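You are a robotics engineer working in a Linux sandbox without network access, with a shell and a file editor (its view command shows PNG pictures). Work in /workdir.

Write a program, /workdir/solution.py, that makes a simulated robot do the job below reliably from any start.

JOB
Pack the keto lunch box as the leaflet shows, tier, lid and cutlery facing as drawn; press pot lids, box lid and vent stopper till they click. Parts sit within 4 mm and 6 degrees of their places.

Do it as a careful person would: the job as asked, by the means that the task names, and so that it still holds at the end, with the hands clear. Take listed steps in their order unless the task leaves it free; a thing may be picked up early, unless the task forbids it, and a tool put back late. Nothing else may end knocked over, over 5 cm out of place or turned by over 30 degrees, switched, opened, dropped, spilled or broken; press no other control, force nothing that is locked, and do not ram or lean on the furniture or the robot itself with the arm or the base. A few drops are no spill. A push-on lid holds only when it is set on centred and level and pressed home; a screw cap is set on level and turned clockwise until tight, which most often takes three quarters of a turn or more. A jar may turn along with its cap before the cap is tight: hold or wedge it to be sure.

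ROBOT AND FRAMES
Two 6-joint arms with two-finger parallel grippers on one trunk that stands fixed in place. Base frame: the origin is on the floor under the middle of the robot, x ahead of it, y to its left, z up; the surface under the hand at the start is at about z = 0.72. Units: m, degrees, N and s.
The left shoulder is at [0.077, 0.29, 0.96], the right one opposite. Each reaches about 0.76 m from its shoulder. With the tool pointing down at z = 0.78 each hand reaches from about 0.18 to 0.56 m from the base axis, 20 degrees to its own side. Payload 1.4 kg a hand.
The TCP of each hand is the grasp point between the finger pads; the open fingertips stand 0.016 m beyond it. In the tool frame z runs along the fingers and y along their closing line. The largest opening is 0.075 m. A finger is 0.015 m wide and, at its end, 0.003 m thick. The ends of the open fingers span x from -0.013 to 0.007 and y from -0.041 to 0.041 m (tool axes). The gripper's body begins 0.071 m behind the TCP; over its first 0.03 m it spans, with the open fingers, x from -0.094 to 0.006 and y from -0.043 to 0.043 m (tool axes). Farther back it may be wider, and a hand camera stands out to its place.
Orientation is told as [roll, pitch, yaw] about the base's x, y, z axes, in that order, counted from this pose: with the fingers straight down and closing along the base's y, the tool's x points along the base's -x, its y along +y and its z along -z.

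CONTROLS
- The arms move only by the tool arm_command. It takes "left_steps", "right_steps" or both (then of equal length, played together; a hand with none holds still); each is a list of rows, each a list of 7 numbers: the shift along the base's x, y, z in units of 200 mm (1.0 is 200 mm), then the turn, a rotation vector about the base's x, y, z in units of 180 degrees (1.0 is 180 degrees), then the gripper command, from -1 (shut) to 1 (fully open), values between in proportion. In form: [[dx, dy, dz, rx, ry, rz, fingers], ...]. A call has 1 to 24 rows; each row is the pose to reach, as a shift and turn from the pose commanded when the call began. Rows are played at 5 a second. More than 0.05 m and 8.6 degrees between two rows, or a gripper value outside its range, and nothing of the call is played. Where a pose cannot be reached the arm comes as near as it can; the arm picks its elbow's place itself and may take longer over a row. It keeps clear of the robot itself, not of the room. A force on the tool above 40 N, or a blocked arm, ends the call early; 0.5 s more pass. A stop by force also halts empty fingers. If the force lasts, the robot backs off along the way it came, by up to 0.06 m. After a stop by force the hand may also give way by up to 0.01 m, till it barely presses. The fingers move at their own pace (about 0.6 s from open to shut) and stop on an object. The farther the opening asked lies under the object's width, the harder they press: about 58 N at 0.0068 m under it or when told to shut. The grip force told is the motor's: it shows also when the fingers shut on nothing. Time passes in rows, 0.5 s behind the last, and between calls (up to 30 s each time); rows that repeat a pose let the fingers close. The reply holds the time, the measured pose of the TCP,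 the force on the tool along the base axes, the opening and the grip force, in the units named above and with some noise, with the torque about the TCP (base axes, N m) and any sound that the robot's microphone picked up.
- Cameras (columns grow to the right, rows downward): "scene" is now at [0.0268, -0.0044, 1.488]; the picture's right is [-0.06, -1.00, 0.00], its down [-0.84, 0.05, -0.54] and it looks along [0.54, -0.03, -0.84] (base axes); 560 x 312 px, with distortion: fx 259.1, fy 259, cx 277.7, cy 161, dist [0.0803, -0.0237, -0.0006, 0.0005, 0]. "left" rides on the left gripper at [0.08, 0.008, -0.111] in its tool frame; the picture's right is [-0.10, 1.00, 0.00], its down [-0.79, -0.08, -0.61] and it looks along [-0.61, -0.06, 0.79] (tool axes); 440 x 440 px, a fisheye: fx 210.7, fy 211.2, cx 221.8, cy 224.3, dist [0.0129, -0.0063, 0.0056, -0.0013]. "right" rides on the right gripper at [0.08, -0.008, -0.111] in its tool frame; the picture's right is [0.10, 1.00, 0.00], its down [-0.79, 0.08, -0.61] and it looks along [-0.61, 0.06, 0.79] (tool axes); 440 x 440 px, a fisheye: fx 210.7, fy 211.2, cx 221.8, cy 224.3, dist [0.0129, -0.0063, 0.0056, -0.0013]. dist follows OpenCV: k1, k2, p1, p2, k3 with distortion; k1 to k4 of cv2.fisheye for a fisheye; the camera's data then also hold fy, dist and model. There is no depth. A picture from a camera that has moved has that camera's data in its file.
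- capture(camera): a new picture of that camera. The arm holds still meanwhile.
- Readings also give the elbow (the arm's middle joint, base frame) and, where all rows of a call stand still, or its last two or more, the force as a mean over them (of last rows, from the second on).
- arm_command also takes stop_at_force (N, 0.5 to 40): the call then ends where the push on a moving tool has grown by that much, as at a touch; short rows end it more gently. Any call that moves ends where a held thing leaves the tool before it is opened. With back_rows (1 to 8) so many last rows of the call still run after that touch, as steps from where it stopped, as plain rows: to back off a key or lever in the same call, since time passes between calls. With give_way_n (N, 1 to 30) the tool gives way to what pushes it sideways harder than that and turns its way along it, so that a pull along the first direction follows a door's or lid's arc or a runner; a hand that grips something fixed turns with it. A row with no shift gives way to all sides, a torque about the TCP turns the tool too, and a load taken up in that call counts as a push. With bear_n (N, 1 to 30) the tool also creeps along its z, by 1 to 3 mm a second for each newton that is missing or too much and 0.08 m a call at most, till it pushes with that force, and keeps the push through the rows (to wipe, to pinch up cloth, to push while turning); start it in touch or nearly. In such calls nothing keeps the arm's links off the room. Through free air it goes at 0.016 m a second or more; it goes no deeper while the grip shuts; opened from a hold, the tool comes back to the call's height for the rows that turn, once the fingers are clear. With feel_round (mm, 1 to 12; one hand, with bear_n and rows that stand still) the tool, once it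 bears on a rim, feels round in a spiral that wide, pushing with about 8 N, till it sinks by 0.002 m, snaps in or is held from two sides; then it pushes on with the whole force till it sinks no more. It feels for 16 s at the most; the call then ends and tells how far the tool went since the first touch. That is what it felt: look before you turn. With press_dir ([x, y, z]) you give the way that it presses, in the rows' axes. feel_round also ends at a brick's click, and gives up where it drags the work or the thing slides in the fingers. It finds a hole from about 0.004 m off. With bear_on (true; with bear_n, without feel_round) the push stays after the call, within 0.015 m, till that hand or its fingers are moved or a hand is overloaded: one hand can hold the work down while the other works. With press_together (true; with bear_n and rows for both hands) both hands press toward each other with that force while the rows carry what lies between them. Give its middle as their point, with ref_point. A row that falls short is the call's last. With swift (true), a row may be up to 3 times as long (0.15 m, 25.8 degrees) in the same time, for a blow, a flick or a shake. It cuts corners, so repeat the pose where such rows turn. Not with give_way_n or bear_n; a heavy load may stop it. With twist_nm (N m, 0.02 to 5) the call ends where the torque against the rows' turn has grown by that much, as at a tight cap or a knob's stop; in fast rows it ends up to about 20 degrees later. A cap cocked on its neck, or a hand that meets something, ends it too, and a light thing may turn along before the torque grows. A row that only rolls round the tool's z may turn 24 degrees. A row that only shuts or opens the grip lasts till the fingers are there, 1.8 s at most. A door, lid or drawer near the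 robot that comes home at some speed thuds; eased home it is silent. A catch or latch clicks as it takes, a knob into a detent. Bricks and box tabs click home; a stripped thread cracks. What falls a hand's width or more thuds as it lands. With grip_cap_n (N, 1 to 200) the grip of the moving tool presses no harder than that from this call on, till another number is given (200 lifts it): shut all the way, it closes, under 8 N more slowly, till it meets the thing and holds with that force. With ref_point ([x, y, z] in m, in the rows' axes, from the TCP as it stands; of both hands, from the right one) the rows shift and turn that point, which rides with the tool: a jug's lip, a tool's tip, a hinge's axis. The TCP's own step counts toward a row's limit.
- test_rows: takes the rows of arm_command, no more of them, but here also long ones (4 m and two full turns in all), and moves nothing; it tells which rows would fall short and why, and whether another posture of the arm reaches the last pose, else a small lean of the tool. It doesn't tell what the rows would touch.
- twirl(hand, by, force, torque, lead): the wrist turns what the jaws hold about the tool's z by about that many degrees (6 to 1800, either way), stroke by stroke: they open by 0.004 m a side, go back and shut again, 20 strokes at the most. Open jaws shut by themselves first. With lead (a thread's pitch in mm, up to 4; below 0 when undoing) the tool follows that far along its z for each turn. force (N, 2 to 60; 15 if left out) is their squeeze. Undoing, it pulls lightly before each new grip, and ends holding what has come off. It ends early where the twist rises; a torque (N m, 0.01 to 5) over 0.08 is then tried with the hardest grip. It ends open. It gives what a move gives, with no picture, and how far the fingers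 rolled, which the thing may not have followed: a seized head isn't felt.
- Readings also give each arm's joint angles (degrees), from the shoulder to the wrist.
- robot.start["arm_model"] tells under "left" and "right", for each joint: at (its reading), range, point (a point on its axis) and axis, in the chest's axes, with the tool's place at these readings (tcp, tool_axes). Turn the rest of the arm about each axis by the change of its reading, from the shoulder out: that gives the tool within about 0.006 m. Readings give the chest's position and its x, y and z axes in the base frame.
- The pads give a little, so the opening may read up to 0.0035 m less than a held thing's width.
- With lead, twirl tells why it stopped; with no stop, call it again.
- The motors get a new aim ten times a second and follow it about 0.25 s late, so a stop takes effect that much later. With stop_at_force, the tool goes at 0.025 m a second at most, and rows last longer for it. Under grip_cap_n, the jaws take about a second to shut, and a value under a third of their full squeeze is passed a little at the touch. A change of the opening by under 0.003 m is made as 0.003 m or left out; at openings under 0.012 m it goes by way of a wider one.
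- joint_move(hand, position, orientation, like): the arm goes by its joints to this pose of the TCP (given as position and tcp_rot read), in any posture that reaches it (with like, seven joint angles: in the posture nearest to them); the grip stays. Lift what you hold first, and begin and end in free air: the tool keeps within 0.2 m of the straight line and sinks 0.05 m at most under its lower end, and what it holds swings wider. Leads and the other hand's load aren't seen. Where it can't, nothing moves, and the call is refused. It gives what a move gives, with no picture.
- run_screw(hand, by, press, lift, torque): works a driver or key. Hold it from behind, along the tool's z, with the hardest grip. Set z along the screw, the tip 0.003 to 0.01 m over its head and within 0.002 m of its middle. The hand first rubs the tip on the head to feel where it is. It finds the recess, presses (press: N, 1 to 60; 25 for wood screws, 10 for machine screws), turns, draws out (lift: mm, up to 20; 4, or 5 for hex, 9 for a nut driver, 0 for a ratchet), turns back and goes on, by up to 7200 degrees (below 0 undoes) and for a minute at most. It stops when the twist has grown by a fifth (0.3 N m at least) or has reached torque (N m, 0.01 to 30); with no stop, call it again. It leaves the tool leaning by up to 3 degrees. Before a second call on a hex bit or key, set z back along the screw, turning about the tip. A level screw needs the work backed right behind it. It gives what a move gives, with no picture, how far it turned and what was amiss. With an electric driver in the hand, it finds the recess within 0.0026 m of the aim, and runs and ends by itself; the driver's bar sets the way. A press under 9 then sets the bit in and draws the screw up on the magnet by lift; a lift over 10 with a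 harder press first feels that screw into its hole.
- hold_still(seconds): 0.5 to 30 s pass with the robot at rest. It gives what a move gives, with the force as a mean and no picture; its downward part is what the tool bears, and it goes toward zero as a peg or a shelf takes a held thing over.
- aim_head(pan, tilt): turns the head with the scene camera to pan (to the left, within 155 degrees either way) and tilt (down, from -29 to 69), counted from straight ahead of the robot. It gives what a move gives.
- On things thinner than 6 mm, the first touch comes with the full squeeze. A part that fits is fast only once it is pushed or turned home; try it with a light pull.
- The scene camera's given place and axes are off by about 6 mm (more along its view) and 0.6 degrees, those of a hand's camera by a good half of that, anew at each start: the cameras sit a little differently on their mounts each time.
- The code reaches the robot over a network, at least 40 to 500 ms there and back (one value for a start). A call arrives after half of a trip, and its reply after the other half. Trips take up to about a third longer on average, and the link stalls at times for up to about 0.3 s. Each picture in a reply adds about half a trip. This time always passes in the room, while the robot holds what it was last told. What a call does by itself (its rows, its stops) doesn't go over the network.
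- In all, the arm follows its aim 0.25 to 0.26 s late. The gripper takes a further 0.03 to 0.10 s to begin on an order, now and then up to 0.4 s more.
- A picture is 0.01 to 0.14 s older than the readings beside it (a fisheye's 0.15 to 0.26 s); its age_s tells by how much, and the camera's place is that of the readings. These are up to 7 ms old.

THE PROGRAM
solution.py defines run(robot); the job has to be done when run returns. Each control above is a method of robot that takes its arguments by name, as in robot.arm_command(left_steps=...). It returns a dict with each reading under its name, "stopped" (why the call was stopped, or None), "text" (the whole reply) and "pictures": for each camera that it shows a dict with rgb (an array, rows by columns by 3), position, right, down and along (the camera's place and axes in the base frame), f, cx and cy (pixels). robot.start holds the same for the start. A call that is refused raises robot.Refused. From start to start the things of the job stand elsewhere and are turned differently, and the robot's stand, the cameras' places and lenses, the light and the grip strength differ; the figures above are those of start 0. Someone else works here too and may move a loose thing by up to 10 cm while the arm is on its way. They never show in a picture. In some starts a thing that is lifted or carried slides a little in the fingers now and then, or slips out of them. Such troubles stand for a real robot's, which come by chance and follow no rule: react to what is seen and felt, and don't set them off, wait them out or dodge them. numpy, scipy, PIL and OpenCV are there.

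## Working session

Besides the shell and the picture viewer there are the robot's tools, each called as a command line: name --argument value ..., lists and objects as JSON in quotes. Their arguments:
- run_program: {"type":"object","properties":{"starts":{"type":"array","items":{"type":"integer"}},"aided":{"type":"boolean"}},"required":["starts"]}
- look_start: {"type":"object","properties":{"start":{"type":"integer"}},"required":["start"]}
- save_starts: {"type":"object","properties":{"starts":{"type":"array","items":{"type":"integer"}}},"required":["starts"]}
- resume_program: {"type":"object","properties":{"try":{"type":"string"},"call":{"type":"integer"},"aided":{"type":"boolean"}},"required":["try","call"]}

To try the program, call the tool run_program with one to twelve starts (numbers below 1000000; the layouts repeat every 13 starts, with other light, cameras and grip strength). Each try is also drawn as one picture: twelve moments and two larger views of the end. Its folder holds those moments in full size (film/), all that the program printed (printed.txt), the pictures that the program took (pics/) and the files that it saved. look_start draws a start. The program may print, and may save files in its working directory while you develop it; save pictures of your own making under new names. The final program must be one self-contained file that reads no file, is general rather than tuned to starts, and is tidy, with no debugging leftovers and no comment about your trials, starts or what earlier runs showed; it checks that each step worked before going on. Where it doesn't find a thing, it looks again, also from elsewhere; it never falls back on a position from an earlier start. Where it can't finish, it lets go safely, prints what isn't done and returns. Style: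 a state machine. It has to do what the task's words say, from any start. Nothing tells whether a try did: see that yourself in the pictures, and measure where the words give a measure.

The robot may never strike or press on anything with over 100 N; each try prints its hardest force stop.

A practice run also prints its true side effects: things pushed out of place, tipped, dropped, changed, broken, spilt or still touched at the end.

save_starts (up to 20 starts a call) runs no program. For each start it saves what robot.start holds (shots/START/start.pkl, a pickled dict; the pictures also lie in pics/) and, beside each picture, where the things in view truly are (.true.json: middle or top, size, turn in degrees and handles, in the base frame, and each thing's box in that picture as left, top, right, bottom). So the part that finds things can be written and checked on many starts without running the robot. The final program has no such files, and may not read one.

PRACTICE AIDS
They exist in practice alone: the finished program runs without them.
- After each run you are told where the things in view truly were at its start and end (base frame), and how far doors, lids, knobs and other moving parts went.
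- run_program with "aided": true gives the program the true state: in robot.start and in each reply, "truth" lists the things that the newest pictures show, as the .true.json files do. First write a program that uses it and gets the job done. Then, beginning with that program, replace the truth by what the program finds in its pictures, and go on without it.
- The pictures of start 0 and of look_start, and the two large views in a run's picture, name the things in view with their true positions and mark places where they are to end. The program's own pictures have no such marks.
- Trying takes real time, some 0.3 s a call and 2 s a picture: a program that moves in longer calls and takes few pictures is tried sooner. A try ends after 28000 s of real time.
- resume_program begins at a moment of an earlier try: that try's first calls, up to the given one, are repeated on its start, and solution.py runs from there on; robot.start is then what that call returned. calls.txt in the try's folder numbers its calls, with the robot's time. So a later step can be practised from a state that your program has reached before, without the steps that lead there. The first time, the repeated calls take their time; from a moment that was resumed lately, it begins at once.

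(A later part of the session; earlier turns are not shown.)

```bash
cd /workdir; cat src/30_parts.py
```

```text
# ---------------------------------------------------------------- the parts

def finger_shape(side):
    shape = Shape("black", 3)
    inner = np.array([(4.9, -1, 13.3), (-7.4, -1.1, 8.4), (-37.6, 0.9, -22.6), (-50, 2, -35)]) * [1, side, 1]
    outer = np.array([(7.3, 1.6, 14), (6.8, 6.7, -12.6), (7.1, 14.6, -32.6), (7.2, 21.3, -48.6)]) * [1, side, 1]
    for i in range(3):
        shape.line(inner[i], inner[i + 1], -side * Y, unit(Z - X))
        shape.line(outer[i], outer[i + 1], X, unit(side * Y + 0.4 * Z))
    shape.line(inner[0], outer[0], X, Z)
    knuckle = [(-27, 0, -12.6), (-27, side * 4, -12.6), (7, 0, -12.6), outer[1]]
    shape.solid([inner[0], inner[1], outer[0]] + knuckle)
    return shape.solid(knuckle + [outer[3]] + [(x, side * y, -70) for x in (7, -80) for y in (2, 23)])


def box_shape():
    shape = Shape("teal", period=360).tub(245.5, 155.5, 10.5, 3, 0, 4, 71.6, 0.9)
    shape.loop(239.4, 150, 7.3, 71.6, out=-1, inner=True)
    for side in (-1, 1):
        shape.collar(20.5, 24.5, 4, 9, (-80.2, 35.6 * side), inner=True)
    shape.painted("white")
    for side in (-1, 1):
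        shape.line([-31, -78, 35.1 + 10.5 * side], [31, -78, 35.1 + 10.5 * side], -Y, Y + 1e-3 * side * Z)
    return shape


def tier_shape():
    shape = Shape("white", period=360).tub(246, 156, 10.7, 3, 5.6, 8.7, 48, 0.9)
    for x, colour in (-78, "purple"), (0, "pink"), (78, "yellow"):
        shape.painted(colour).collar(20, 24.8, 8.7, 12.5, (x, 0))
    return shape


def lid_shape():
    shape = Shape("teal", period=360).block(246, 155.8, 6, 8.6, corner=11, bevel=0.7)
    shape.block(58.6, 12, 8.6, 27.4, inner=True).collar(6.6, 10.7, 8.6, 15.1, (96, 0), inner=True)
    shape.slab(20, 20, 8.6, 15.1, (96, 0), 10)
    for y in (-46, 46):
        for side in (-1, 1):
            shape.block(2.3, 13.2, 8.6, 20, (69 * side, y), inner=True)
            for x in (-52, 8):
                shape.block(5.3, 2.8, 8.6, 22, (x, y + 8.3 * side), inner=True)
    return shape


def cradle_shape():
    shape = Shape("yellow", 4).block(66, 136, 0, 12, bevel=0.5).block(39, 5, 12, 48, bevel=0.5, foot=False)
    return shape.ring(16.4, 12, at=(0, -36), out=-1).ring(16.4, 12, at=(0, 36), out=-1)


def egg_shape():
    t = np.linspace(0.25, np.pi, 30)
    profile = np.c_[21.5 * np.sin(t), 24.4 - np.cos(t) * np.where(t < np.pi / 2, 23.6, 31.2)]
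    return Shape("egg", 3, 0).turned(profile, [*profile[::5], profile[-1]])


def cutlery_shape(colour, head, z0, z1):
    return Shape(colour, 3, 360).plate([(-64.4, 0), (-64.4, 5.2), (21, 5.2)], 1, 7.4).plate(head, z0, z1)


def cup_shape(colour):
    return Shape(colour, 3, 0).cone(18, 26, 0, 28, 0.9)


BOWL = np.linspace(0.4, np.pi, 16)
SHAPES = {
    "box": box_shape(), "lid": lid_shape(), "tier": tier_shape(), "cradle": cradle_shape(),
    "ice pack": Shape("blue", 4).block(50, 135, 0, 18, corner=6, bevel=5),
    "divider": Shape("lime", 4).block(148, 3, 0, 54, bevel=1.4).block(34, 3, 54, 60, bevel=1.4, foot=False),
    "fork": cutlery_shape("lime", [(19, 5), (32, 12.2), (65, 10.8)], 4.5, 4.5 + 0.5),
    "spoon": cutlery_shape("orange", np.c_[42.7 - 22.4 * np.cos(BOWL), 14.5 * np.sin(BOWL)], 6.6, 6.6 + 0.5),
    "pot": Shape("white", 3, 0).cone(19.9, 22, 0, 40, 0.2),
    "pot lid": Shape("orange", 3, 0).cone(24.6, 24.6, 0, 10, 0.5),
    "egg": egg_shape(),
    "cheese": Shape("red", 3, 0).cone(22, 22, 0, 18.2, 3.6),
    "olive cup": cup_shape("pink"), "almond cup": cup_shape("purple"), "blueberry cup": cup_shape("ochre"),
    "stopper": Shape("yellow", 2, 0).cone(10.7, 10.7, 6.8, 17.2, 0.8).slab(10, 10, 0, 6.8, corner=5)}
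```

```bash
cd /workdir; cat src/40_picture.py src/50_belief.py
```

```text
# ---------------------------------------------------------------- pictures

class Picture:
    def __init__(self, data, light=1.0):
        self.fisheye = data["model"] == "fisheye"
        self.focal = np.array([data["f"], data["fy"]], float)
        self.centre = np.array([data["cx"], data["cy"]], float)
        self.dist = np.array(data["dist"], float)
        u, _, v = np.linalg.svd(np.array([data["right"], data["down"], data["along"]]).T)
        self.camera = pose(data["position"], u @ v)
        self.rgb = np.asarray(data["rgb"], np.float32) / np.float32(light)

    def project(self, points):
        """Pixels of points given in the camera's frame."""
        k = self.dist
        if self.fisheye:
            r = np.hypot(points[..., 0], points[..., 1])[..., None] + 1e-12
            t = np.arctan2(r, points[..., 2:]).clip(max=1.4)
            flat = points[..., :2] / r * t * (1 + t**2 * (k[0] + t**2 * (k[1] + t**2 * (k[2] + t**2 * k[3]))))
        else:
            flat = (points[..., :2] / points[..., 2:].clip(min=1e-3)).clip(-1.6, 1.6)
            r2 = dot(flat, flat)[..., None]
            flat = (flat * (1 + r2 * (k[0] + r2 * (k[1] + r2 * k[4])) + 2 * (flat @ k[[3, 2]])[..., None])
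                    + r2 * k[[3, 2]])
        return flat * self.focal + self.centre

    def slopes(self, points):
        pixels = self.project(points)
        return pixels, np.stack([self.project(points + 1e-5 * axis) - pixels for axis in (X, Y, Z)], -1) * 1e5

    def shows(self, pixels):
        """Whether pixels lie in the picture and, in a hand's picture, off the gripper's body."""
        inside = ((pixels > 3) & (pixels < np.array(self.rgb.shape[1::-1]) - 4)).all(-1)
        if self.fisheye:
            inside &= (norm(pixels - 220) < 222) & (pixels[..., 1] < 400)
            inside &= (pixels[..., 1] < 280) | (abs(pixels[..., 0] - 222) > 130)
        return inside

    def sample(self, pixels):
        pixels = pixels.astype(np.float32)
        return cv2.remap(self.rgb, pixels[..., 0], pixels[..., 1], cv2.INTER_CUBIC,
                         borderMode=cv2.BORDER_REPLICATE).clip(0)

    def table_light(self):
        """How bright the table is, beside its usual brightness."""
        points = apply(inv(self.camera), np.mgrid[0.25:0.7:60j, -0.6:0.55:150j, TABLE:TABLE:1j].reshape(3, -1).T)
        pixels = self.project(points)
        rgb = self.sample(pixels[None, self.shows(pixels) & (points[:, 2] > 0)])
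        return np.percentile(rgb.max(-1)[norm(tones(rgb, COLOURS["wood"])[..., :2]) < 2.5], 70) / 185

    def edges_near(self, rim, shaded, reach):
        """The five offsets along each of a rim's normals that look most like the edge of a thing of that colour,
        with scores. In the hand's shade any edge counts a little."""
        offsets = np.arange(-reach - 3, reach + 3.1, 0.5)
        lines = rim.pixel[:, None] + offsets[:, None] * rim.normal[:, None]
        aside = (rim.normal[:, ::-1] * [1, -1])[:, None]
        rgb = (self.sample(lines - 1.2 * aside) + self.sample(lines) + self.sample(lines + 1.2 * aside)) / 3
        step = norm(rgb[:, 7:-5] + rgb[:, 8:-4] - rgb[:, 5:-7] - rgb[:, 4:-8]) / 3
        bright = rgb.sum(-1) + 3
        contrast = step / (0.02 * bright[:, 6:-6] + 4)
        unlike = norm(tones(rgb, rim.colour[:, None]))
        within, beyond = unlike[:, 2:-10], unlike[:, 10:-2]
        own = 1 / (1 + (within / 3) ** 4)
        lit = bright[:, 8:-4] > bright[:, 4:-8]
        gate = np.where(rim.inner[:, None], 0.5 * lit * own / (1 + (beyond / 3) ** 4),
                        own * (0.1 + np.clip((beyond - within) / 1.5, -0.1, 0.9)))
        gate = np.maximum(gate, 0.25 * (shaded & ~rim.inner)[:, None])
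        a, b, c = step[:, :-2], step[:, 1:-1], step[:, 2:]
        score = ((b >= a) & (b > c)) * (gate * contrast**2 / (0.25 + contrast**2))[:, 1:-1]
        bleed = 0.5 * (bright[:, 3:-11] - bright[:, 11:-3]) / (bright[:, 3:-11] + bright[:, 11:-3])
        bleed -= 0.13 * ~rim.inner[:, None]
        place = offsets[7:-7] + 0.25 * ((c - a) / (2 * b - a - c + 1e-6)).clip(-1, 1) - bleed
        best = np.argsort(-score, axis=1)[:, :5]
        return np.take_along_axis(place, best, 1), np.take_along_axis(score, best, 1)

    def outlines(self, shapes, placings, wanted):
        """The unhidden edge points of the wanted shapes, which stand at the given poses in the camera's frame,
        and how each moves in the picture as its shape moves."""
        rows = []
        for i in wanted:
            T = placings[i]
            point, tangent, out, colour, wall, inner, outline, shows = shapes[i].contour(inv(T)[:3, 3])
            seen = apply(T, point)
            keep = np.flatnonzero(shows & self.shows(self.project(seen)) & (seen[:, 2] > 0.02))
            pixels, slopes = self.slopes(seen[keep])
            slopes = slopes @ T[:3, :3]
            normal = unit(np.einsum("nij,nj->ni", slopes, tangent[keep])[:, ::-1] * [1, -1])
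            gain = np.einsum("ni,nij->nj", normal, slopes)
            side = np.where(dot(gain, out[keep]) < 0, -1, 1)[:, None]
            probe = seen[keep] - 2 * MM * unit(seen[keep]) + 0.7 * MM * out[keep] @ T[:3, :3].T
            rows.append((np.full(len(keep), i), 10000 * i + wall[keep], probe, pixels, normal * side, colour[keep],
                         inner[keep], outline[keep], side * np.c_[gain, np.cross(point[keep], gain)]))
        columns = [np.concatenate(column) for column in zip(*rows)]
        free = np.ones(len(columns[0]), bool)
        for i, (shape, T) in enumerate(zip(shapes, placings)):
            margin = np.where(i in wanted, -0.3 * MM, 2 * MM)
            free[free] = ~shape.hides(inv(T)[:3, 3], apply(inv(T), columns[2][free]), margin)
        names = "owner", "wall", "point", "pixel", "normal", "colour", "inner", "outline", "gain"
        return SimpleNamespace(**{name: column[free] for name, column in zip(names, columns)})

    def search(self, eye, shape, floor, area):
        """Scores and poses, best first, at which an upright shape's outline parts its colour from other colours."""
        step = np.clip(shape.reach / 12, 2.5 * MM, 10 * MM)
        spots = np.mgrid[area[0]:area[1]:step, area[2]:area[3]:step].reshape(2, -1).T
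        spots = np.c_[spots, np.full(len(spots), floor)]
        seen = apply(inv(eye), spots + shape.middle[2] * Z)
        pixels = self.project(seen)
        keep = self.shows(pixels) & (seen[:, 2] > 0.05) & (norm(seen) < (0.4 if shape.small else 2))
        if not keep.any():
            return []
        spots, pixels, seen = spots[keep], pixels[keep], seen[keep]
        tone = tones(cv2.GaussianBlur(self.rgb, (3, 3), 0.5), shape.colour).astype(np.float32)
        width = np.median(shape.high - shape.low) * self.focal[0] / np.median(norm(seen))
        cover = cv2.blur((norm(tone) < 3.5).astype(np.float32), (int(width) + 2,) * 2)
        keep = cover[tuple(pixels[:, ::-1].astype(int).T)] > 0.1 + 3 * shape.reach
        spots, pixels = spots[keep], pixels[keep]
        tiles = np.floor(spots[:, :2] / 0.08) @ [1000, 1]
        turns = max(1, int(shape.period * DEG * shape.reach / (2 * step)))
        best, yaws = np.zeros(len(spots)), np.zeros(len(spots))
        for tile in np.unique(tiles):
            members = np.flatnonzero(tiles == tile)
            for yaw in np.arange(turns) * shape.period / turns:
                T = inv(eye) @ pose(spots[members].mean(0), yaw=yaw)
                rim = self.outlines([shape], [T], [0])
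                keep = rim.outline & (rim.colour == shape.colour).all(1)
                keep &= ~shape.hides(inv(T)[:3, 3], apply(inv(T), 3 * rim.point), -0.3 * MM)
                keep = np.flatnonzero(keep)[::max(1, keep.sum() // 40)]
                if len(keep) < 8:
                    continue
                inset = max(1.4, 0.7 * step * self.focal[0] / norm(T[:3, 3])) * rim.normal[keep]
                at = pixels[members, None] + rim.pixel[keep] - self.project(apply(T, shape.middle[2] * Z))
                inside, outside = (cv2.remap(tone, (at + k * inset).astype(np.float32), None, cv2.INTER_LINEAR)
                                   for k in (-1, 1.3))
                own = np.median(inside, 1)[:, None]
                parted = np.clip((norm(outside - own) - norm(inside - own)) / 2, -0.3, 1) * (norm(inside) < 4.5)
                score = parted.mean(1) / (1 + (norm(own[:, 0]) / 5) ** 2)
                yaws[members[score > best[members]]] = yaw
                best[members] = np.maximum(best[members], score)
        found = []
        while len(found) < 8 and len(best) and best.max() > 0.2:
            i = best.argmax()
            found.append((best[i], pose(spots[i], yaw=yaws[i])))
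            best[norm(spots - spots[i]) < 0.03] = 0
        return found
# ---------------------------------------------------------------- belief

PINCH = np.array([2, 0, 10]) * MM  # the point between the fingertips, in the tool's frame
COMPASS = np.array([np.cos(np.arange(8) * np.pi / 8), np.sin(np.arange(8) * np.pi / 8)])


class Frame:
    """An uncertain pose that rides on another frame, or on the room."""

    def __init__(self, belief, parent, local, sigmas):
        self.belief, self.parent, self.local = belief, parent, local
        self.index = slice(len(belief.cov), len(belief.cov) + len(sigmas))
        belief.cov = block_diag(belief.cov, np.diag(np.square(sigmas)))
        belief.frames.append(self)

    @property
    def pose(self):
        return self.parent.pose @ self.local if self.parent else self.local

    @property
    def position(self):
        return self.pose[:3, 3]

    def rides(self, other):
        return self is other or (self.parent is not None and self.parent.rides(other))

    def jacobian(self):
        J = self.parent.jacobian() if self.parent else np.zeros((6, len(self.belief.cov)))
        J[:, self.index] = adjoint(self.pose)
        return J

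    def jacobian_from(self, other):
        return adjoint(inv(self.pose)) @ (self.jacobian() - (other.jacobian() if other else 0))

    def doubt(self, other=None):
        """Standard deviations of this pose as seen from another frame."""
        J = self.jacobian_from(other)
        return np.sqrt(dot(J @ self.belief.cov, J).clip(0))

    def correct(self, step):
        self.local = self.local @ twist(step)

    def loosen(self, variance):
        self.belief.cov[self.index, self.index] += variance

    def forget(self, keep=0.0):
        self.belief.cov[self.index] *= keep
        self.belief.cov[:, self.index] *= keep

    def put(self, parent, local, sigmas):
        self.parent, self.local = parent, local
        self.forget()
        self.loosen(np.diag(np.square(sigmas)))

    def assume(self, local, sigmas, about=np.eye(4)):
        """Takes in that the frame's pose on its parent is about this one; the sigmas count at the pose `about`."""
        back, weight = adjoint(inv(about)), np.diag(np.square(1 / sigmas))
        miss = back @ untwist(inv(self.local) @ local)
        self.belief.update(back @ self.jacobian_from(self.parent), weight, weight @ miss)

    def hang(self, parent):
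        """Lets the frame ride on another from now on."""
        change = np.eye(len(self.belief.cov))
        change[self.index] = self.jacobian_from(parent)
        self.belief.cov = change @ self.belief.cov @ change.T
        self.parent, self.local = parent, inv(parent.pose) @ self.pose if parent else self.pose


class Thing(Frame):
    def __init__(self, belief, name, shape):
        super().__init__(belief, None, np.eye(4), np.zeros(6))
        self.name, self.shape = name, shape
        self.known, self.packed, self.held, self.strikes = False, False, False, 0
        self.shown = 0  # its outline's points in the last picture
        self.match = 0.0  # the share of them that fitted, on its worst sides
        self.support = 0.0  # how many of all its edge points fitted
        self.freedom = self.loose()  # how it may move by itself

    @property
    def seen(self):
        return self.shown >= 10 and self.match > 0.35

    def variance(self, flat, height=0.0, tilt=0.0, yaw=0.0):
        """The variance of a move about the thing's middle, given in millimetres and degrees."""
        turns = np.array([1, 1, self.shape.period > 0]) * min(1, 0.08 / self.shape.reach)
        root = adjoint(pose(self.shape.middle)) * spread(flat, height, tilt, yaw) * np.r_[1, 1, 1, turns]
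        return root @ root.T

    def loose(self):
        """The variance of a move on a level top, or in a rack."""
        return self.variance(4, 0.3, 0.2, 3) + np.diag(np.r_[0, 0, 0, 3 * DEG * (self.name == "divider"), 0, 0] ** 2)

    def lift(self, place):
        """How high the highest point of the thing's foot stands over a place."""
        foot = self.shape.corners * [1, 1, 0]
        return (apply(self.pose, foot)[:, 2] - apply(place, foot)[:, 2]).max()

    def error(self, place):
        """How far the thing is off a place on its parent, as a share of the 4 mm and 6 degrees allowed."""
        off = inv(place) @ self.local
        turn = wrap(yaw_of(off), self.shape.period) if self.shape.period else 0
        shift = norm(apply(off, self.shape.middle) - self.shape.middle)
        return max(shift / (4 * MM), np.hypot(tilt_of(off), turn) / 6)

    def levelled(self, point):
        """The thing's pose, set upright about one of its points."""
        return pose(apply(self.pose, point), yaw=yaw_of(self.pose)) @ pose(-point)

    def settle(self, height):
        """Takes in that the thing, once let go, has most likely come to rest level at that height."""
        level = pose([*apply(self.local, self.shape.middle[2] / 2 * Z)[:2], height], yaw=yaw_of(self.local))
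        drop = untwist(inv(level) @ self.local)
        self.local = level
        self.loosen(self.variance(0.8, 0.5, 0.7, 0.7) + np.outer(drop, drop) / 4)
        self.freedom = self.variance(3, 2.5, 4, 3)

    def clamp(self, arm, grasp):
        """Takes in that the fingers have centred the thing, which can now slip only along their pads."""
        across = grasp[:3, 1]
        pinch = pose(apply(grasp, PINCH), np.array([np.cross(across, Z), across, Z]).T)
        free, keyed = 1e3, self.shape.period > 0
        self.hang(arm)
        self.loosen(self.variance(0.7, 0.2, 0.5, 2))
        root = adjoint(pinch) * [0, 3 * MM, 0, 4 * DEG * keyed, 0, 4 * DEG * keyed]
        self.loosen(root @ root.T)
        self.assume(inv(grasp), np.array([free, 0.4 * MM, free, 0.6 * DEG, free, 0.4 * DEG if keyed else free]), pinch)
        root = adjoint(pinch) * [3 * MM, 0.3 * MM, 3 * MM, 0.4 * DEG, 4 * DEG, 0.4 * DEG]
        self.held, self.freedom = True, root @ root.T

    def unclamp(self, base):
        self.hang(base)
        self.held, self.freedom = False, self.loose()


class Belief:
    """One Gaussian over the errors of all frames."""

    def __init__(self):
        self.frames, self.cov = [], np.zeros((0, 0))

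    def gain(self, slopes, weight):
        shared = self.cov @ slopes.T
        return shared @ np.linalg.inv(np.eye(len(weight)) + weight @ slopes @ shared)

    def update(self, slopes, weight, pull):
        """Takes in a measurement of `slopes @ errors`, given in information form."""
        gain = self.gain(slopes, weight)
        for frame in self.frames:
            frame.correct(gain[frame.index] @ pull)
        self.cov = self.cov - gain @ weight @ (slopes @ self.cov)
        self.cov = (self.cov + self.cov.T) / 2

    def fit(self, picture, camera, things, blockers):
        """Fits the things to the picture's edges, from coarse to fine. Gives what the edges tell about their poses
        in the camera's frame, the edges' mean log likelihood, and how unlikely those poses were."""
        shapes = [thing.shape for thing in things + blockers]
        believed = [inv(camera.pose) @ thing.pose for thing in things + blockers]
        slopes = np.vstack([thing.jacobian_from(camera) for thing in things])
        blur = np.concatenate([spread(1.5, 2.5, 1, 1) * (0.05 + norm(T[:3, 3])) for T in believed[:len(things)]])
        prior = slopes @ self.cov @ slopes.T + np.diag(blur**2)
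        change = np.zeros((len(things), 6))
        for thing in things:
            thing.shown, thing.match, thing.support = 0, 0.0, 0.0
        for widths in ((1.4, 1.0, 0.7, 0.5), (0.4, 0.28, 0.2), (0.1, 0.05, 0.0)):
            placings = [T @ twist(d) for T, d in zip(believed, change)] + believed[len(things):]
            rim = picture.outlines(shapes, placings, range(len(things)))
            if len(rim.owner) < 10:
                return None
            gain = np.zeros((len(rim.owner), len(things), 6))
            gain[np.arange(len(gain)), rim.owner] = rim.gain
            gain = gain.reshape(len(gain), -1)
            doubt = np.sqrt(dot(gain @ prior, gain))
            reach = int(np.clip(2.5 * widths[0] * np.percentile(doubt, 98) + 3, 4, 30))
            places, scores = picture.edges_near(rim, np.array([thing.held for thing in things])[rim.owner], reach)
            places = places + (gain @ change.ravel())[:, None]
            wall = np.unique(rim.wall, return_inverse=True)[1]
            for width in np.repeat(widths, 2):
                sigma = np.hypot(width * doubt, 0.9)
                bell = np.exp(-0.5 * ((places - (gain @ change.ravel())[:, None]) / sigma[:, None]) ** 2)
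                near = scores * bell
                total = np.bincount(wall, near.sum(1))
                share = near.sum(1) / (total[wall] + 0.08)
                weighted = gain.T * (0.6 * share / sigma**2)
                weight, pull = weighted @ gain, weighted @ (dot(near, places) / (near.sum(1) + 1e-9))
                change = np.linalg.solve(np.eye(len(pull)) + prior @ weight, prior @ pull).reshape(-1, 6)
        for i, thing in enumerate(things):
            own = (rim.owner == i) & rim.outline
            thing.shown, thing.support = own.sum(), share[rim.owner == i].sum()
            fitted, facing = (total / (total + 0.08))[wall[own]], (rim.normal[own] @ COMPASS) ** 4
            thing.match = ((fitted @ facing + 2 * fitted.sum() / max(1, own.sum())) / (facing.sum(0) + 2)).min()
        trusted = np.repeat([thing.seen for thing in things], 6)
        weight = weight * np.outer(trusted, trusted)
        soften = np.linalg.inv(np.eye(len(weight)) + weight * blur**2)
        best = np.zeros(len(total))
        np.maximum.at(best, wall, (bell * scores / (scores + 0.08)).max(1))
        likeness = np.log(0.1 + best).mean()
        surprise = (change.ravel() @ np.linalg.solve(prior, change.ravel())
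                    + np.linalg.slogdet(np.eye(len(weight)) + prior @ soften @ weight)[1]) / 2
        return SimpleNamespace(slopes=slopes, weight=soften @ weight, pull=soften @ (pull * trusted), rim=rim,
                               count=len(best), likeness=likeness, surprise=surprise, share=share, change=change.ravel())

    def observe(self, picture, camera, things, blockers):
        """Corrects all frames by the things that fit the picture."""
        fit = things and self.fit(picture, camera, things, blockers)
        if fit:
            self.update(fit.slopes, fit.weight, fit.pull)
```

```bash
cd /workdir; cat src/60_arm.py src/65_steps.py
```

```text
# ---------------------------------------------------------------- arms

def hand_points(width, spare=0.0):
    """Points on the fingers, as they open from a width by so much more, and on the gripper's body and camera."""
    fingers = []
    for z in np.arange(16, -71, -3.0):
        thick = np.interp(-z, [-16, 13, 50], [2.5, 7, 22.5]) + spare / MM / 2
        far = np.interp(-z, [-16, -10, 28, 44, 55], [-6, -11, -49, -70, -95])
        fingers += [(x, side * (width / MM / 2 + y), z) for x in np.linspace(far, 7, 6) for side in (-1, 1)
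                    for y in (0, thick)]
    body = [(x, y, z) for x in range(-94, 7, 10) for y in range(-50, 51, 10) for z in (-71, -100)]
    body += [(x, y, z) for x in (58, 80, 102) for y in (-28, -14, 0, 14, 28) for z in (-92, -115, -140)]
    return np.array(fingers) * MM, np.array(body) * MM


class Stopped(Exception):
    """A move ended early."""


class Arm(Frame):
    """An arm whose pose is the true one of its tool: the readings, corrected by what the pictures have shown."""
    STAND, OFFSET, LASH, SAG, WOBBLE = (slice(6 * i, 6 * i + 6) for i in range(5))
    WOBBLES = np.array([0.12, 0.06, 0.06, 0.08, 0.1, 0.1]) * DEG
    BIAS = spread(15, 25, 8, 4)
    FRICTION = np.array([0.9, 1.3, -1.25, 1.25, 1.15, 1.0]) * DEG
    STIFFNESS = np.array([77, 77, 77, 10, 10, 10])

    def __init__(self, belief, robot, side):
        sigmas = np.r_[spread(4, 4, 0.8, 0.1), np.array([0.7, 1, 1, 1.2, 1.8, 1.5]) * DEG,
                       np.array([0.15, 0.04, 0.04, 0.04, 0.1, 0.05]) * DEG,
                       np.array([0, 0.1, 0.1, 0.3, 0.3, 0.1]) * DEG, self.WOBBLES]
        super().__init__(belief, None, np.eye(4), sigmas)
        self.robot, self.side, self.errors = robot, side, np.zeros(30)
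        start, model = robot.start, robot.start["arm_model"][side]
        chest = pose(start["chest position"], np.transpose(start["chest axes"]))
        self.real = norm(np.array(model["axis"])) > 0.5
        self.axes = unit(np.array(model["axis"])[self.real]) @ chest[:3, :3].T
        self.sense = np.sign(self.axes[0, 2])  # which way the first and the last joint count
        self.pivots = apply(chest, model["point"])[self.real]
        self.rest = np.radians(model["at"])[self.real]
        self.limits = np.radians(model["range"])[self.real] + np.array([7, -7]) * DEG
        self.limits[2, 0] = 42 * DEG  # a straighter elbow makes friction read as a great force
        self.rest_pose = chest @ pose(model["tcp"], Rotation.from_matrix(np.transpose(model["tool_axes"])).as_matrix())
        self.joints = self.wanted = self.ordered = self.rest
        self.bias = np.zeros(6)  # how far a command has to lie from where the tool is to come to rest
        self.opening, self.clicks = 0.075, 0
        self.mount = inv(self.read_pose(start)) @ Picture(start["pictures"][side]).camera
        self.camera = Frame(belief, self, self.mount, spread(3.5, 3.5, 0.3, 0.3))
        self.fingers = [Thing(belief, "finger", finger_shape(sign)) for sign in (-1, 1)]
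        self.note(start)
        self.stay()

    def forward(self, joints):
        """The tool's pose at these joint angles, and the joints' twists."""
        T, twists = np.eye(4), np.zeros((6, 6))
        for j, (axis, pivot) in enumerate(zip(self.axes, self.pivots)):
            twists[:3, j], twists[3:, j] = apply(T, pivot), T[:3, :3] @ axis
            R = rot(axis * (joints[j] - self.rest[j]))
            T = T @ pose(pivot - R @ pivot, R)
        twists[:3] = np.cross(twists[:3].T, twists[3:].T).T
        return T @ self.rest_pose, twists

    def inverse(self, goal, joints, excess=3 * DEG):
        """The joint angles near the given ones that come nearest to a pose, and how far they fall short."""
        scale, limits = np.array([1, 1, 1, 0.4, 0.4, 0.4]), self.limits + [-excess, excess]
        for _ in range(25):
            T, twists = self.forward(joints)
            miss = scale * np.r_[goal[:3, 3] - T[:3, 3], rotvec(goal @ inv(T))]
            J = scale[:, None] * (adjoint(pose(-T[:3, 3])) @ twists)
            step = J.T @ np.linalg.solve(J @ J.T + (1e-6 + 0.02 * norm(miss)) * np.eye(6), miss)
            before, joints = joints, np.clip(joints + step / max(1, abs(step).max() / 0.5), *limits.T)
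            if abs(joints - before).max() < 1e-4:
                break
        return joints, norm(miss)

    def posture(self, goal):
        """Joint angles for a true pose of the tool, or None where it is out of reach."""
        way = goal[:3, 3] - 0.19 * goal[:3, 2] - self.pivots[0]
        heading = np.arctan2(way[1], way[0])
        roll = wrap(heading / DEG - np.arctan2(-goal[0, 1], goal[1, 1]) / DEG) * DEG
        guess = self.sense * heading, 0.5, 1.4, 1.0, 1.57, self.sense * roll
        joints, miss = self.solve(goal, np.clip(guess, *self.limits.T), 0)
        return joints if miss < 0.3 * MM else None

    def solve(self, goal, joints, excess=3 * DEG):
        offset = self.errors[self.OFFSET] + self.errors[self.WOBBLE]
        joints, miss = self.inverse(inv(self.stand()) @ goal, joints + offset, excess)
        return joints - offset - self.errors[self.SAG] * self.torques(joints), miss

    def torques(self, joints):
        T, twists = self.forward(joints)
        return twists.T @ np.r_[-12 * Z, np.cross(apply(T, [-0.03, 0, -0.13]), -12 * Z)]

    def stand(self):
        return pose(self.pivots[0]) @ twist(self.errors[self.STAND]) @ pose(-self.pivots[0])

    def correct(self, step):
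        self.errors = self.errors + step
        self.factors = np.array([np.ones(6), np.tanh((self.ordered - self.joints) / 0.003),
                                 self.torques(self.joints), np.ones(6)])
        T, self.twists = self.forward(self.joints + (self.errors[6:].reshape(4, 6) * self.factors).sum(0))
        self.local = self.stand() @ T

    def jacobian(self):
        J = np.zeros((6, len(self.belief.cov)))
        J[:, self.index] = np.hstack([adjoint(pose(self.pivots[0]))] + [self.twists * f for f in self.factors])
        return J

    def read_pose(self, reply):
        turn = Rotation.from_euler("xyz", reply[self.side + "_tcp_rot"], degrees=True).as_matrix()
        return pose(reply[self.side + "_position"], turn @ tool(0))

    def note(self, reply):
        """Takes in the readings of a reply."""
        self.reply = reply
        self.width, self.squeeze = reply[self.side + "_gripper_width"], reply[self.side + "_finger_force"]
        for finger, sign in zip(self.fingers, (-1, 1)):
            finger.put(self, pose(sign * self.width / 2 * Y), np.zeros(6))
        self.arrive(self.read_pose(reply), np.radians(reply[self.side + "_joint angles"])[self.real])

    def arrive(self, read, near):
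        before, (self.joints, _) = self.joints, self.inverse(read, near, 1)
        keep = np.exp(-np.sqrt(abs(self.joints - before).max() / (15 * DEG)))
        wobble = np.arange(self.index.start, self.index.stop)[self.WOBBLE]
        self.belief.cov[wobble] *= keep
        self.belief.cov[:, wobble] *= keep
        self.belief.cov[wobble, wobble] += (1 - keep**2) * self.WOBBLES**2
        self.errors[self.WOBBLE] *= keep
        self.correct(0)

    def play(self, path, **options):
        """Commands the joint angles of a path, one row each."""
        for first in range(0, len(path), 24):
            aims = [self.forward(joints)[0] for joints in path[first:first + 24]]
            aims = [pose(T[:3, 3] + self.bias[:3], rot(self.bias[3:]) @ T[:3, :3]) for T in aims]
            rows = [[*(T[:3, 3] - self.aim[:3, 3]) / 0.2, *rotvec(T @ inv(self.aim)) / np.pi,
                     np.clip(self.opening / 0.0375 - 1, -1, 1)] for T in aims]
            reply = self.robot.arm_command(**{self.side + "_steps": np.array(rows).tolist()}, **options)
            short = re.search(r"out of reach.*?row (\d+)", reply["text"])
            last = min(int(short[1]), len(aims)) - 1 if short else len(aims) - 1
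            self.aim, self.wanted = aims[last], path[first + last]
            self.ordered = self.inverse(self.aim, self.wanted, 1)[0]
            self.note(reply)
            self.clicks += "click" in reply["text"] or "snap" in reply["text"]
            if reply["stopped"] and not short:
                self.stay()
            if reply["stopped"] or short:
                raise Stopped

    def stay(self):
        """Takes the pose that the tool has got to for the commanded one."""
        self.aim, self.wanted, self.bias = self.read_pose(self.reply), self.joints, np.zeros(6)

    def route(self, start, end, pace=0.035):
        """Joint angles that lead the tool from one posture to another, round the shoulder and without tipping it."""
        A, B = self.forward(start)[0], self.forward(end)[0]
        a, b = A[:3, 3] - self.pivots[0], B[:3, 3] - self.pivots[0]
        swing = wrap(np.arctan2(b[1], b[0]) - np.arctan2(a[1], a[0]), 2 * np.pi)
        turn, rough = B[:3, :3] @ A[:3, :3].T, self.sense * (end - start) @ [1, 0, 0, 0, 0, -1]
        yaw = rough + wrap(np.arctan2(turn[1, 0] - turn[0, 1], turn[0, 0] + turn[1, 1]) - rough, 2 * np.pi)
        tip = rotvec(rot(-yaw * Z) @ turn)
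        length = max(norm(b - a) / pace, (abs(yaw) + norm(tip)) / (3.2 * pace))
        count, path = int(1.25 * length) + 1, [start]
        for t in np.arange(1, count) / count:
            t -= np.sin(2 * np.pi * t) / 30
            position = self.pivots[0] + rot(t * swing * Z) @ (a + t * (rot(-swing * Z) @ b - a))
            path.append(self.inverse(pose(position, rot(t * yaw * Z) @ rot(t * tip) @ A[:3, :3]), path[-1])[0])
        return self.bridged(path + [end])

    def bridged(self, path):
        """The path behind its first posture, with rows put in where a step is too long for one."""
        rows = []
        for start, end in zip(path, path[1:]):
            step = untwist(inv(self.forward(start)[0]) @ self.forward(end)[0])
            count = int(max(norm(step[:3]) / 0.04, norm(step[3:]) / 0.125, norm(end - start) / 0.17)) + 1
            rows += [start + (end - start) * (i + 1) / count for i in range(count)]
        return rows

    def move(self, *goals, pace=0.035, **options):
        """Goes through true poses of the tool, each drawn toward the shoulder where it lies out of reach."""
        path = [self.wanted]
        for goal in goals:
            inward = unit((self.pivots[0] - goal[:3, 3]) * [1, 1, 0])
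            postures = (self.posture(shifted(goal, far * inward)) for far in np.arange(0, 0.08, 0.008))
            end = next((joints for joints in postures if joints is not None), None)
            path += self.route(path[-1], self.solve(goal, path[-1])[0] if end is None else end, pace)
        self.play(path[1:] + path[-1:], **options)

    def glide(self, goal, rows=3, shake=1.0):
        """Goes a short way under a tremor."""
        start, end = self.wanted, self.solve(goal, self.wanted)[0]
        A, B = self.forward(start)[0], self.forward(end)[0]
        way = untwist(inv(A) @ B)
        rows = max(rows, int(norm(way[:3]) / 0.008), int(norm(way[3:]) / 0.03))
        if rows > 16:
            self.play(self.route(start, self.inverse(A @ twist(way * (1 - 8 / rows)), start)[0], 0.02))
            return self.glide(goal, 8, shake)
        self.shiver([self.inverse(A @ twist(way * (i + 1) / rows), start)[0] for i in range(rows - 1)] + [end], shake)

    def shiver(self, path, shake):
        """Plays a path under a tremor, which frees the joints from their friction and then dies away."""
        tremor = shake * self.FRICTION
        tremor[1] *= np.interp(norm(self.position[:2] - self.pivots[0, :2]), [0.25, 0.6], [1, 1.45])
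        amounts = np.r_[np.interp(np.arange(23), [max(0, len(path) - 8), 22], [1, 0.25]), 0]
        path = list(path) + [path[-1]] * (24 - len(path))
        self.play([joints + (-1) ** i * amounts[i] * tremor for i, joints in enumerate(path)])

    def strain(self, joints, force, point):
        """By how much the soft joints give when the tool pushes with that force at that point."""
        return self.forward(joints)[1].T @ np.r_[force, np.cross(point, force)] / self.STIFFNESS

    def press(self, goal, force, point):
        """Pushes straight down at a point, with the tool held up in that pose by what it touches."""
        joints = self.solve(goal, self.joints)[0]
        end = joints + self.strain(joints, -force * Z, point)
        self.shiver(np.linspace(self.wanted, end, 9)[1:], 0.5)

    def rub(self, goal, force, point, radius):
        """Bears lightly on a point and circles round a pose, so that what the tool holds slips into its seat."""
        joints = self.solve(goal, self.joints)[0]
        strain, path = self.strain(joints, -force * Z, point), []
        for i, size in enumerate(np.interp(np.arange(22), [0, 10, 17, 21], [0.3, 1, 1, 0])):
            aside = radius * size * rot(i * 0.75 * Z)[:, 0]
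            path.append(self.solve(shifted(goal, aside), joints)[0] + strain)
        self.shiver(path, 0.8)

    def ease(self, goal, within, tries=3):
        """Glides to a pose in free air until the tool rests that near it."""
        for _ in range(tries):
            self.glide(goal)
            miss = self.miss(goal)
            off = norm(miss * [1, 1, 0.4, 0.08, 0.08, 0.08])
            self.bias = np.clip(self.bias + miss * (0.85 if off > 5 * MM else 0.5), -self.BIAS, self.BIAS)
            if off < within:
                return

    def miss(self, goal):
        return np.r_[goal[:3, 3] - self.position, rotvec(goal @ inv(self.pose))]

    def relax(self):
        """Takes the push off whatever the tool touches."""
        self.bias = np.zeros(6)
        self.play(self.bridged([self.wanted, self.joints]))

    def open(self, opening):
        self.opening = min(opening, 0.075)
        self.play([self.wanted] * 3)

    def shut(self, force):
        """Shuts the fingers till they hold with that force."""
        self.opening = 0
        for _ in range(5):
            before = self.width
            self.play([self.wanted] * 6, grip_cap_n=force)
            if self.squeeze > 0.7 * min(force, 50) and (force > 20 or abs(self.width - before) < 0.5 * MM):
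                return

    def leeway(self, joints):
        """How far the hand's camera stays off the robot's body at these joint angles."""
        x, y, z = apply(self.forward(joints)[0], self.mount[:3, 3])
        return max(x - 0.19, z - 0.867, abs(y) - 0.45)
# ---------------------------------------------------------------- the leaflet

def grip(height, width, force=200, spots=((0, 0, 0),)):
    """Where the fingertips take a part: their height over its foot, and spots as (x, y, heading of the tool)."""
    return SimpleNamespace(height=height * MM, width=width * MM, force=force, spots=spots)


def step(name, base, at, entry, click=False, tip=0):
    """A part's place on its base. It is aligned `entry` above it, and set down tipped by `tip` where the hand
    needs the room."""
    return SimpleNamespace(name=name, base=base, place=pose(np.array(at) * MM), entry=entry * MM, click=click, tip=tip,
                           thing=None, tries=0)


LONG_WALLS = [(0, y, heading) for y in (-76.5, 76.5) for heading in (0, 180)]
SHORT_WALLS = [(x, 0, heading) for x in (-121.3, 121.3) for heading in (90, 270)]
HANDLE = [(-12, 0, 0), (-12, 0, 180)]
SOFT = 5  # the grip on food, in newtons
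PUSHES = 10, 18, 25, 32
GRIPS = {
    "box": grip(34, 3, spots=LONG_WALLS + SHORT_WALLS), "tier": grip(22, 3, spots=LONG_WALLS),
    "lid": grip(17, 12, spots=[(0, 0, 0), (0, 0, 180)]), "cradle": grip(30, 5),
    "ice pack": grip(13, 50, spots=[(0, 0, 90), (0, -14, 90)]), "pot": grip(28, 44, 12), "egg": grip(25, 43, SOFT),
    "cheese": grip(12, 44, SOFT), "pot lid": grip(8, 49, 32), "divider": grip(42, 3, spots=[(0, 0, 0), (25, 0, 0)]),
    "almond cup": grip(20, 51, SOFT), "olive cup": grip(20, 51, SOFT), "blueberry cup": grip(20, 51, SOFT),
    "stopper": grip(14, 21), "spoon": grip(3.5, 10, 20, HANDLE), "fork": grip(3.5, 10, 20, HANDLE)}
UNSTEADY = "egg", "divider"  # these stand only in a holder
LYING = {"box": 0, "egg": 10, "spoon": 15, "fork": 15}  # millimetres over the table where not on the bare tray


def leaflet():
    """The steps in their order. A base is given by the number of its step; x runs to the right, y to the back."""
    steps = [step("box", None, (0, 0, 0), 15),
             step("cradle", 0, (0, 0, 4), 8), step("ice pack", 0, (80, 0, 4), 9, tip=11),
             step("pot", 0, (-80.1, 35.8, 4), 10), step("pot", 0, (-80.1, -35.8, 4), 10),
             step("egg", 1, (0, 36, 1.5), 10), step("egg", 1, (0, -36, 1.5), 10),
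             step("cheese", 0, (80, 35.5, 22), 7), step("cheese", 0, (80, -35.5, 22), 7),
             step("pot lid", 3, (0, 0, 33), 11, True), step("pot lid", 4, (0, 0, 33), 11, True),
             step("divider", 0, (-39.7, 0, 4), 74), step("divider", 0, (39.7, 0, 4), 74),
             step("tier", 0, (0, 0, 66), 11),
             step("almond cup", 13, (-78, 0, 8.7), 10), step("olive cup", 13, (0, 0, 8.7), 10),
             step("blueberry cup", 13, (78, 0, 8.7), 10),
             step("lid", 13, (0, 0, 42), 12, True),
             step("stopper", 17, (96, 0, 8.3), 12, True),
             step("spoon", 17, (0, 46, 15.6), 13), step("fork", 17, (0, -46, 15.6), 13)]
    for one in steps:
        if one.name == "divider":
            one.place = one.place @ pose(yaw=90)
    return steps
```

```bash
cd /workdir; cat src/70_eyes.py
```

```text
# ---------------------------------------------------------------- seeing

class Bench:
    """The table as the robot knows it: its arms, its cameras and the things of the job."""
    AREA = 0.22, 0.74, -0.66, 0.62

    def __init__(self, robot, names):
        self.robot, self.belief = robot, Belief()
        self.arms = {side: Arm(self.belief, robot, side) for side in ("left", "right")}
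        self.things = [Thing(self.belief, name, SHAPES[name])
                       for name in sorted(names, key=lambda name: -SHAPES[name].reach)]
        self.light = {name: Picture(data).table_light() for name, data in robot.start["pictures"].items()}
        self.head = Frame(self.belief, None, Picture(robot.start["pictures"]["scene"]).camera, spread(6, 9, 0.6, 0.6))
        self.picture = self.camera = None
        self.fingers = []

    @property
    def known(self):
        return [thing for thing in self.things if thing.known]

    def capture(self, arm=None):
        """Takes a picture with an arm's camera, once the arm is at rest, or with the head's."""
        name = arm.side if arm else "scene"
        for _ in range(3):
            self.picture = Picture(self.robot.capture(camera=name)["pictures"][name], self.light[name])
            if not arm:
                break
            before = arm.position
            arm.arrive(self.picture.camera @ inv(arm.mount), arm.joints)
            if norm(arm.position - before) < 1.5 * MM:
                break
        self.camera, self.fingers = (arm.camera, arm.fingers) if arm else (self.head, [])

    def others(self, *things):
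        return [thing for thing in self.known + self.fingers if thing not in things]

    def look(self, arm, *suspects):
        """Takes a picture and corrects the belief by it. The suspects may have moved since they were last seen,
        with whatever rides on them."""
        self.capture(arm)
        steady = [thing for thing in self.known if not any(map(thing.rides, suspects))]
        if arm and arm.opening > 0.07:
            steady += self.fingers
        self.belief.observe(self.picture, self.camera, steady, self.others(*steady))
        for thing in steady:
            self.review(thing)
        for i, thing in enumerate(suspects):
            self.follow(thing, [other for other in self.known
                                if other.rides(thing) and not any(map(other.rides, suspects[i + 1:]))])

    def review(self, thing):
        """Forgets a loose thing that twice hasn't been where it should."""
        if thing.seen:
            thing.strikes = 0
        elif thing.shown > 25 and thing.match < 0.15 and norm(thing.position - self.camera.position) < 0.4:
            thing.strikes += 1
            thing.known &= thing.strikes < 2 or thing.parent is not None or thing.packed

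    def follow(self, thing, group):
        """Takes a thing to have moved only where that makes its group fit the picture clearly better."""
        best, slack, count = -np.inf, 0, 0
        for times in (0, 0.4, 1, 3):
            thing.loosen(times**2 * thing.freedom)
            fit = self.belief.fit(self.picture, self.camera, group, self.others(*group))
            sunk = fit and self.belief.gain(fit.slopes, fit.weight)[thing.index][2] @ fit.pull < -2 * MM
            thing.loosen(-times**2 * thing.freedom)
            if fit and any(other.seen for other in group) and (thing.held or not (times and sunk)):
                count = count or fit.count
                evidence = 0.6 * count * fit.likeness - fit.surprise - 2.5 * np.sqrt(times) - 1.5 * (times > 0)
                if evidence > best:
                    best, slack = evidence, times**2
        thing.loosen(slack * thing.freedom)
        fit = self.belief.fit(self.picture, self.camera, group, self.others(*group))
        if fit and (slack or not thing.held):
            self.belief.update(fit.slopes, fit.weight, fit.pull)

    def explained(self, thing, T):
        """Whether a known thing stands in that place, or one of like colour covers it in the picture."""
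        middle, eye = apply(T, thing.shape.middle)[None], self.camera.position
        for other in self.known:
            back = inv(other.pose)
            if other.shape.gap(apply(back, middle)) < 8 * MM:
                return True
            alike = other.shape.colour[:2] @ thing.shape.colour[:2] > 0.9 or other.name == "tier"
            if alike and other.shape.hides(apply(back, eye), apply(back, 2 * middle - eye))[0]:
                return True
        return False

    def candidates(self, thing, area, height):
        """Qualities and poses at which an unknown thing fits the last picture, standing as on its tray to within
        `height` millimetres."""
        doubt = spread(3 + 40 * thing.shape.reach, height, 0.2, 4 * (thing.shape.period > 0))
        if thing.name == "divider":
            doubt[3] = 3 * DEG
        floor, found = TABLE + LYING.get(thing.name, 8) * MM, []
        for score, T in self.picture.search(self.camera.pose, thing.shape, floor, area):
            if score > 0.35 and not self.explained(thing, T):
                thing.put(None, T, doubt)
                self.belief.fit(self.picture, self.camera, [thing], self.others(thing))
                if thing.seen and thing.match > 0.45:
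                    found.append((score + thing.match + 4 * thing.shape.reach, thing.name, T, doubt))
        return found

    def find(self, area=AREA, height=0.3):
        """Seeks the unknown things in the last picture: the large ones first, lest a bit of one pass for a small one,
        and the small ones, which look alike, from near by and in rivalry."""
        missing = {thing.name: thing for thing in self.things if not thing.known}
        groups = [[thing] for thing in missing.values() if not thing.shape.small]
        groups.append([thing for thing in missing.values() if thing.shape.small])
        for group in groups:
            options = [option for thing in group for option in self.candidates(thing, area, height)]
            for _, name, T, doubt in sorted(options, key=lambda option: -option[0]):
                thing = next((thing for thing in self.things if thing.name == name and not thing.known), None)
                if thing and not self.explained(thing, T):
                    thing.put(None, T, doubt)
                    self.belief.observe(self.picture, self.camera, [thing], self.others(thing))
                    thing.known, thing.strikes = True, 1
                    self.face(thing)

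    def face(self, thing):
        """Tells the two ends of a thing apart by what fits the last picture better."""
        if thing.shape.period < 360:
            return
        local, supports = thing.local, []
        for turn in (0, 180):
            thing.local = local @ pose(yaw=turn)
            self.belief.fit(self.picture, self.camera, [thing], self.others(thing))
            supports.append(thing.support)
        thing.local = local
        if supports[1] > supports[0] + 4:
            thing.put(thing.parent, local @ pose(yaw=180), spread(3, 0.5, 0.2, 1))
        self.belief.observe(self.picture, self.camera, [thing], self.others(thing))

    def room(self, points, but=()):
        """How far the points stay off the known things."""
        gaps = [0.05]
        for thing in self.known:
            local = apply(inv(thing.pose), points)
            near = norm(local - thing.shape.middle) < thing.shape.reach + 0.03
            if near.any() and thing not in but:
                gaps.append(thing.shape.gap(local[near]))
        return min(gaps)

    def top(self, but=None):
        """The height of the tallest thing."""
        return max([TABLE + 0.07] + [apply(thing.pose, thing.shape.corners)[:, 2].max()
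                                     for thing in self.known if thing is not but])

    def free_spot(self, thing, wish):
        """The pose nearest to a wished place at which a thing, facing the robot, keeps off the others' trays."""
        spots = sorted(np.mgrid[-0.08:0.001:0.004, -0.06:0.061:0.02].reshape(2, -1).T, key=lambda s: norm(s * [1, 0.5]))
        spots = [pose([*(wish + shift), TABLE], yaw=-90) for shift in spots]
        feet = [apply(other.pose, other.shape.edges[:, :3]) for other in self.known if other is not thing]
        feet = np.vstack(feet + [Z])
        reach = (thing.shape.high - thing.shape.low)[:2] / 2 + 0.022
        return next((T for T in spots if (abs(apply(inv(T), feet)[:, :2]) > reach).any(1).all()), spots[-1])
```

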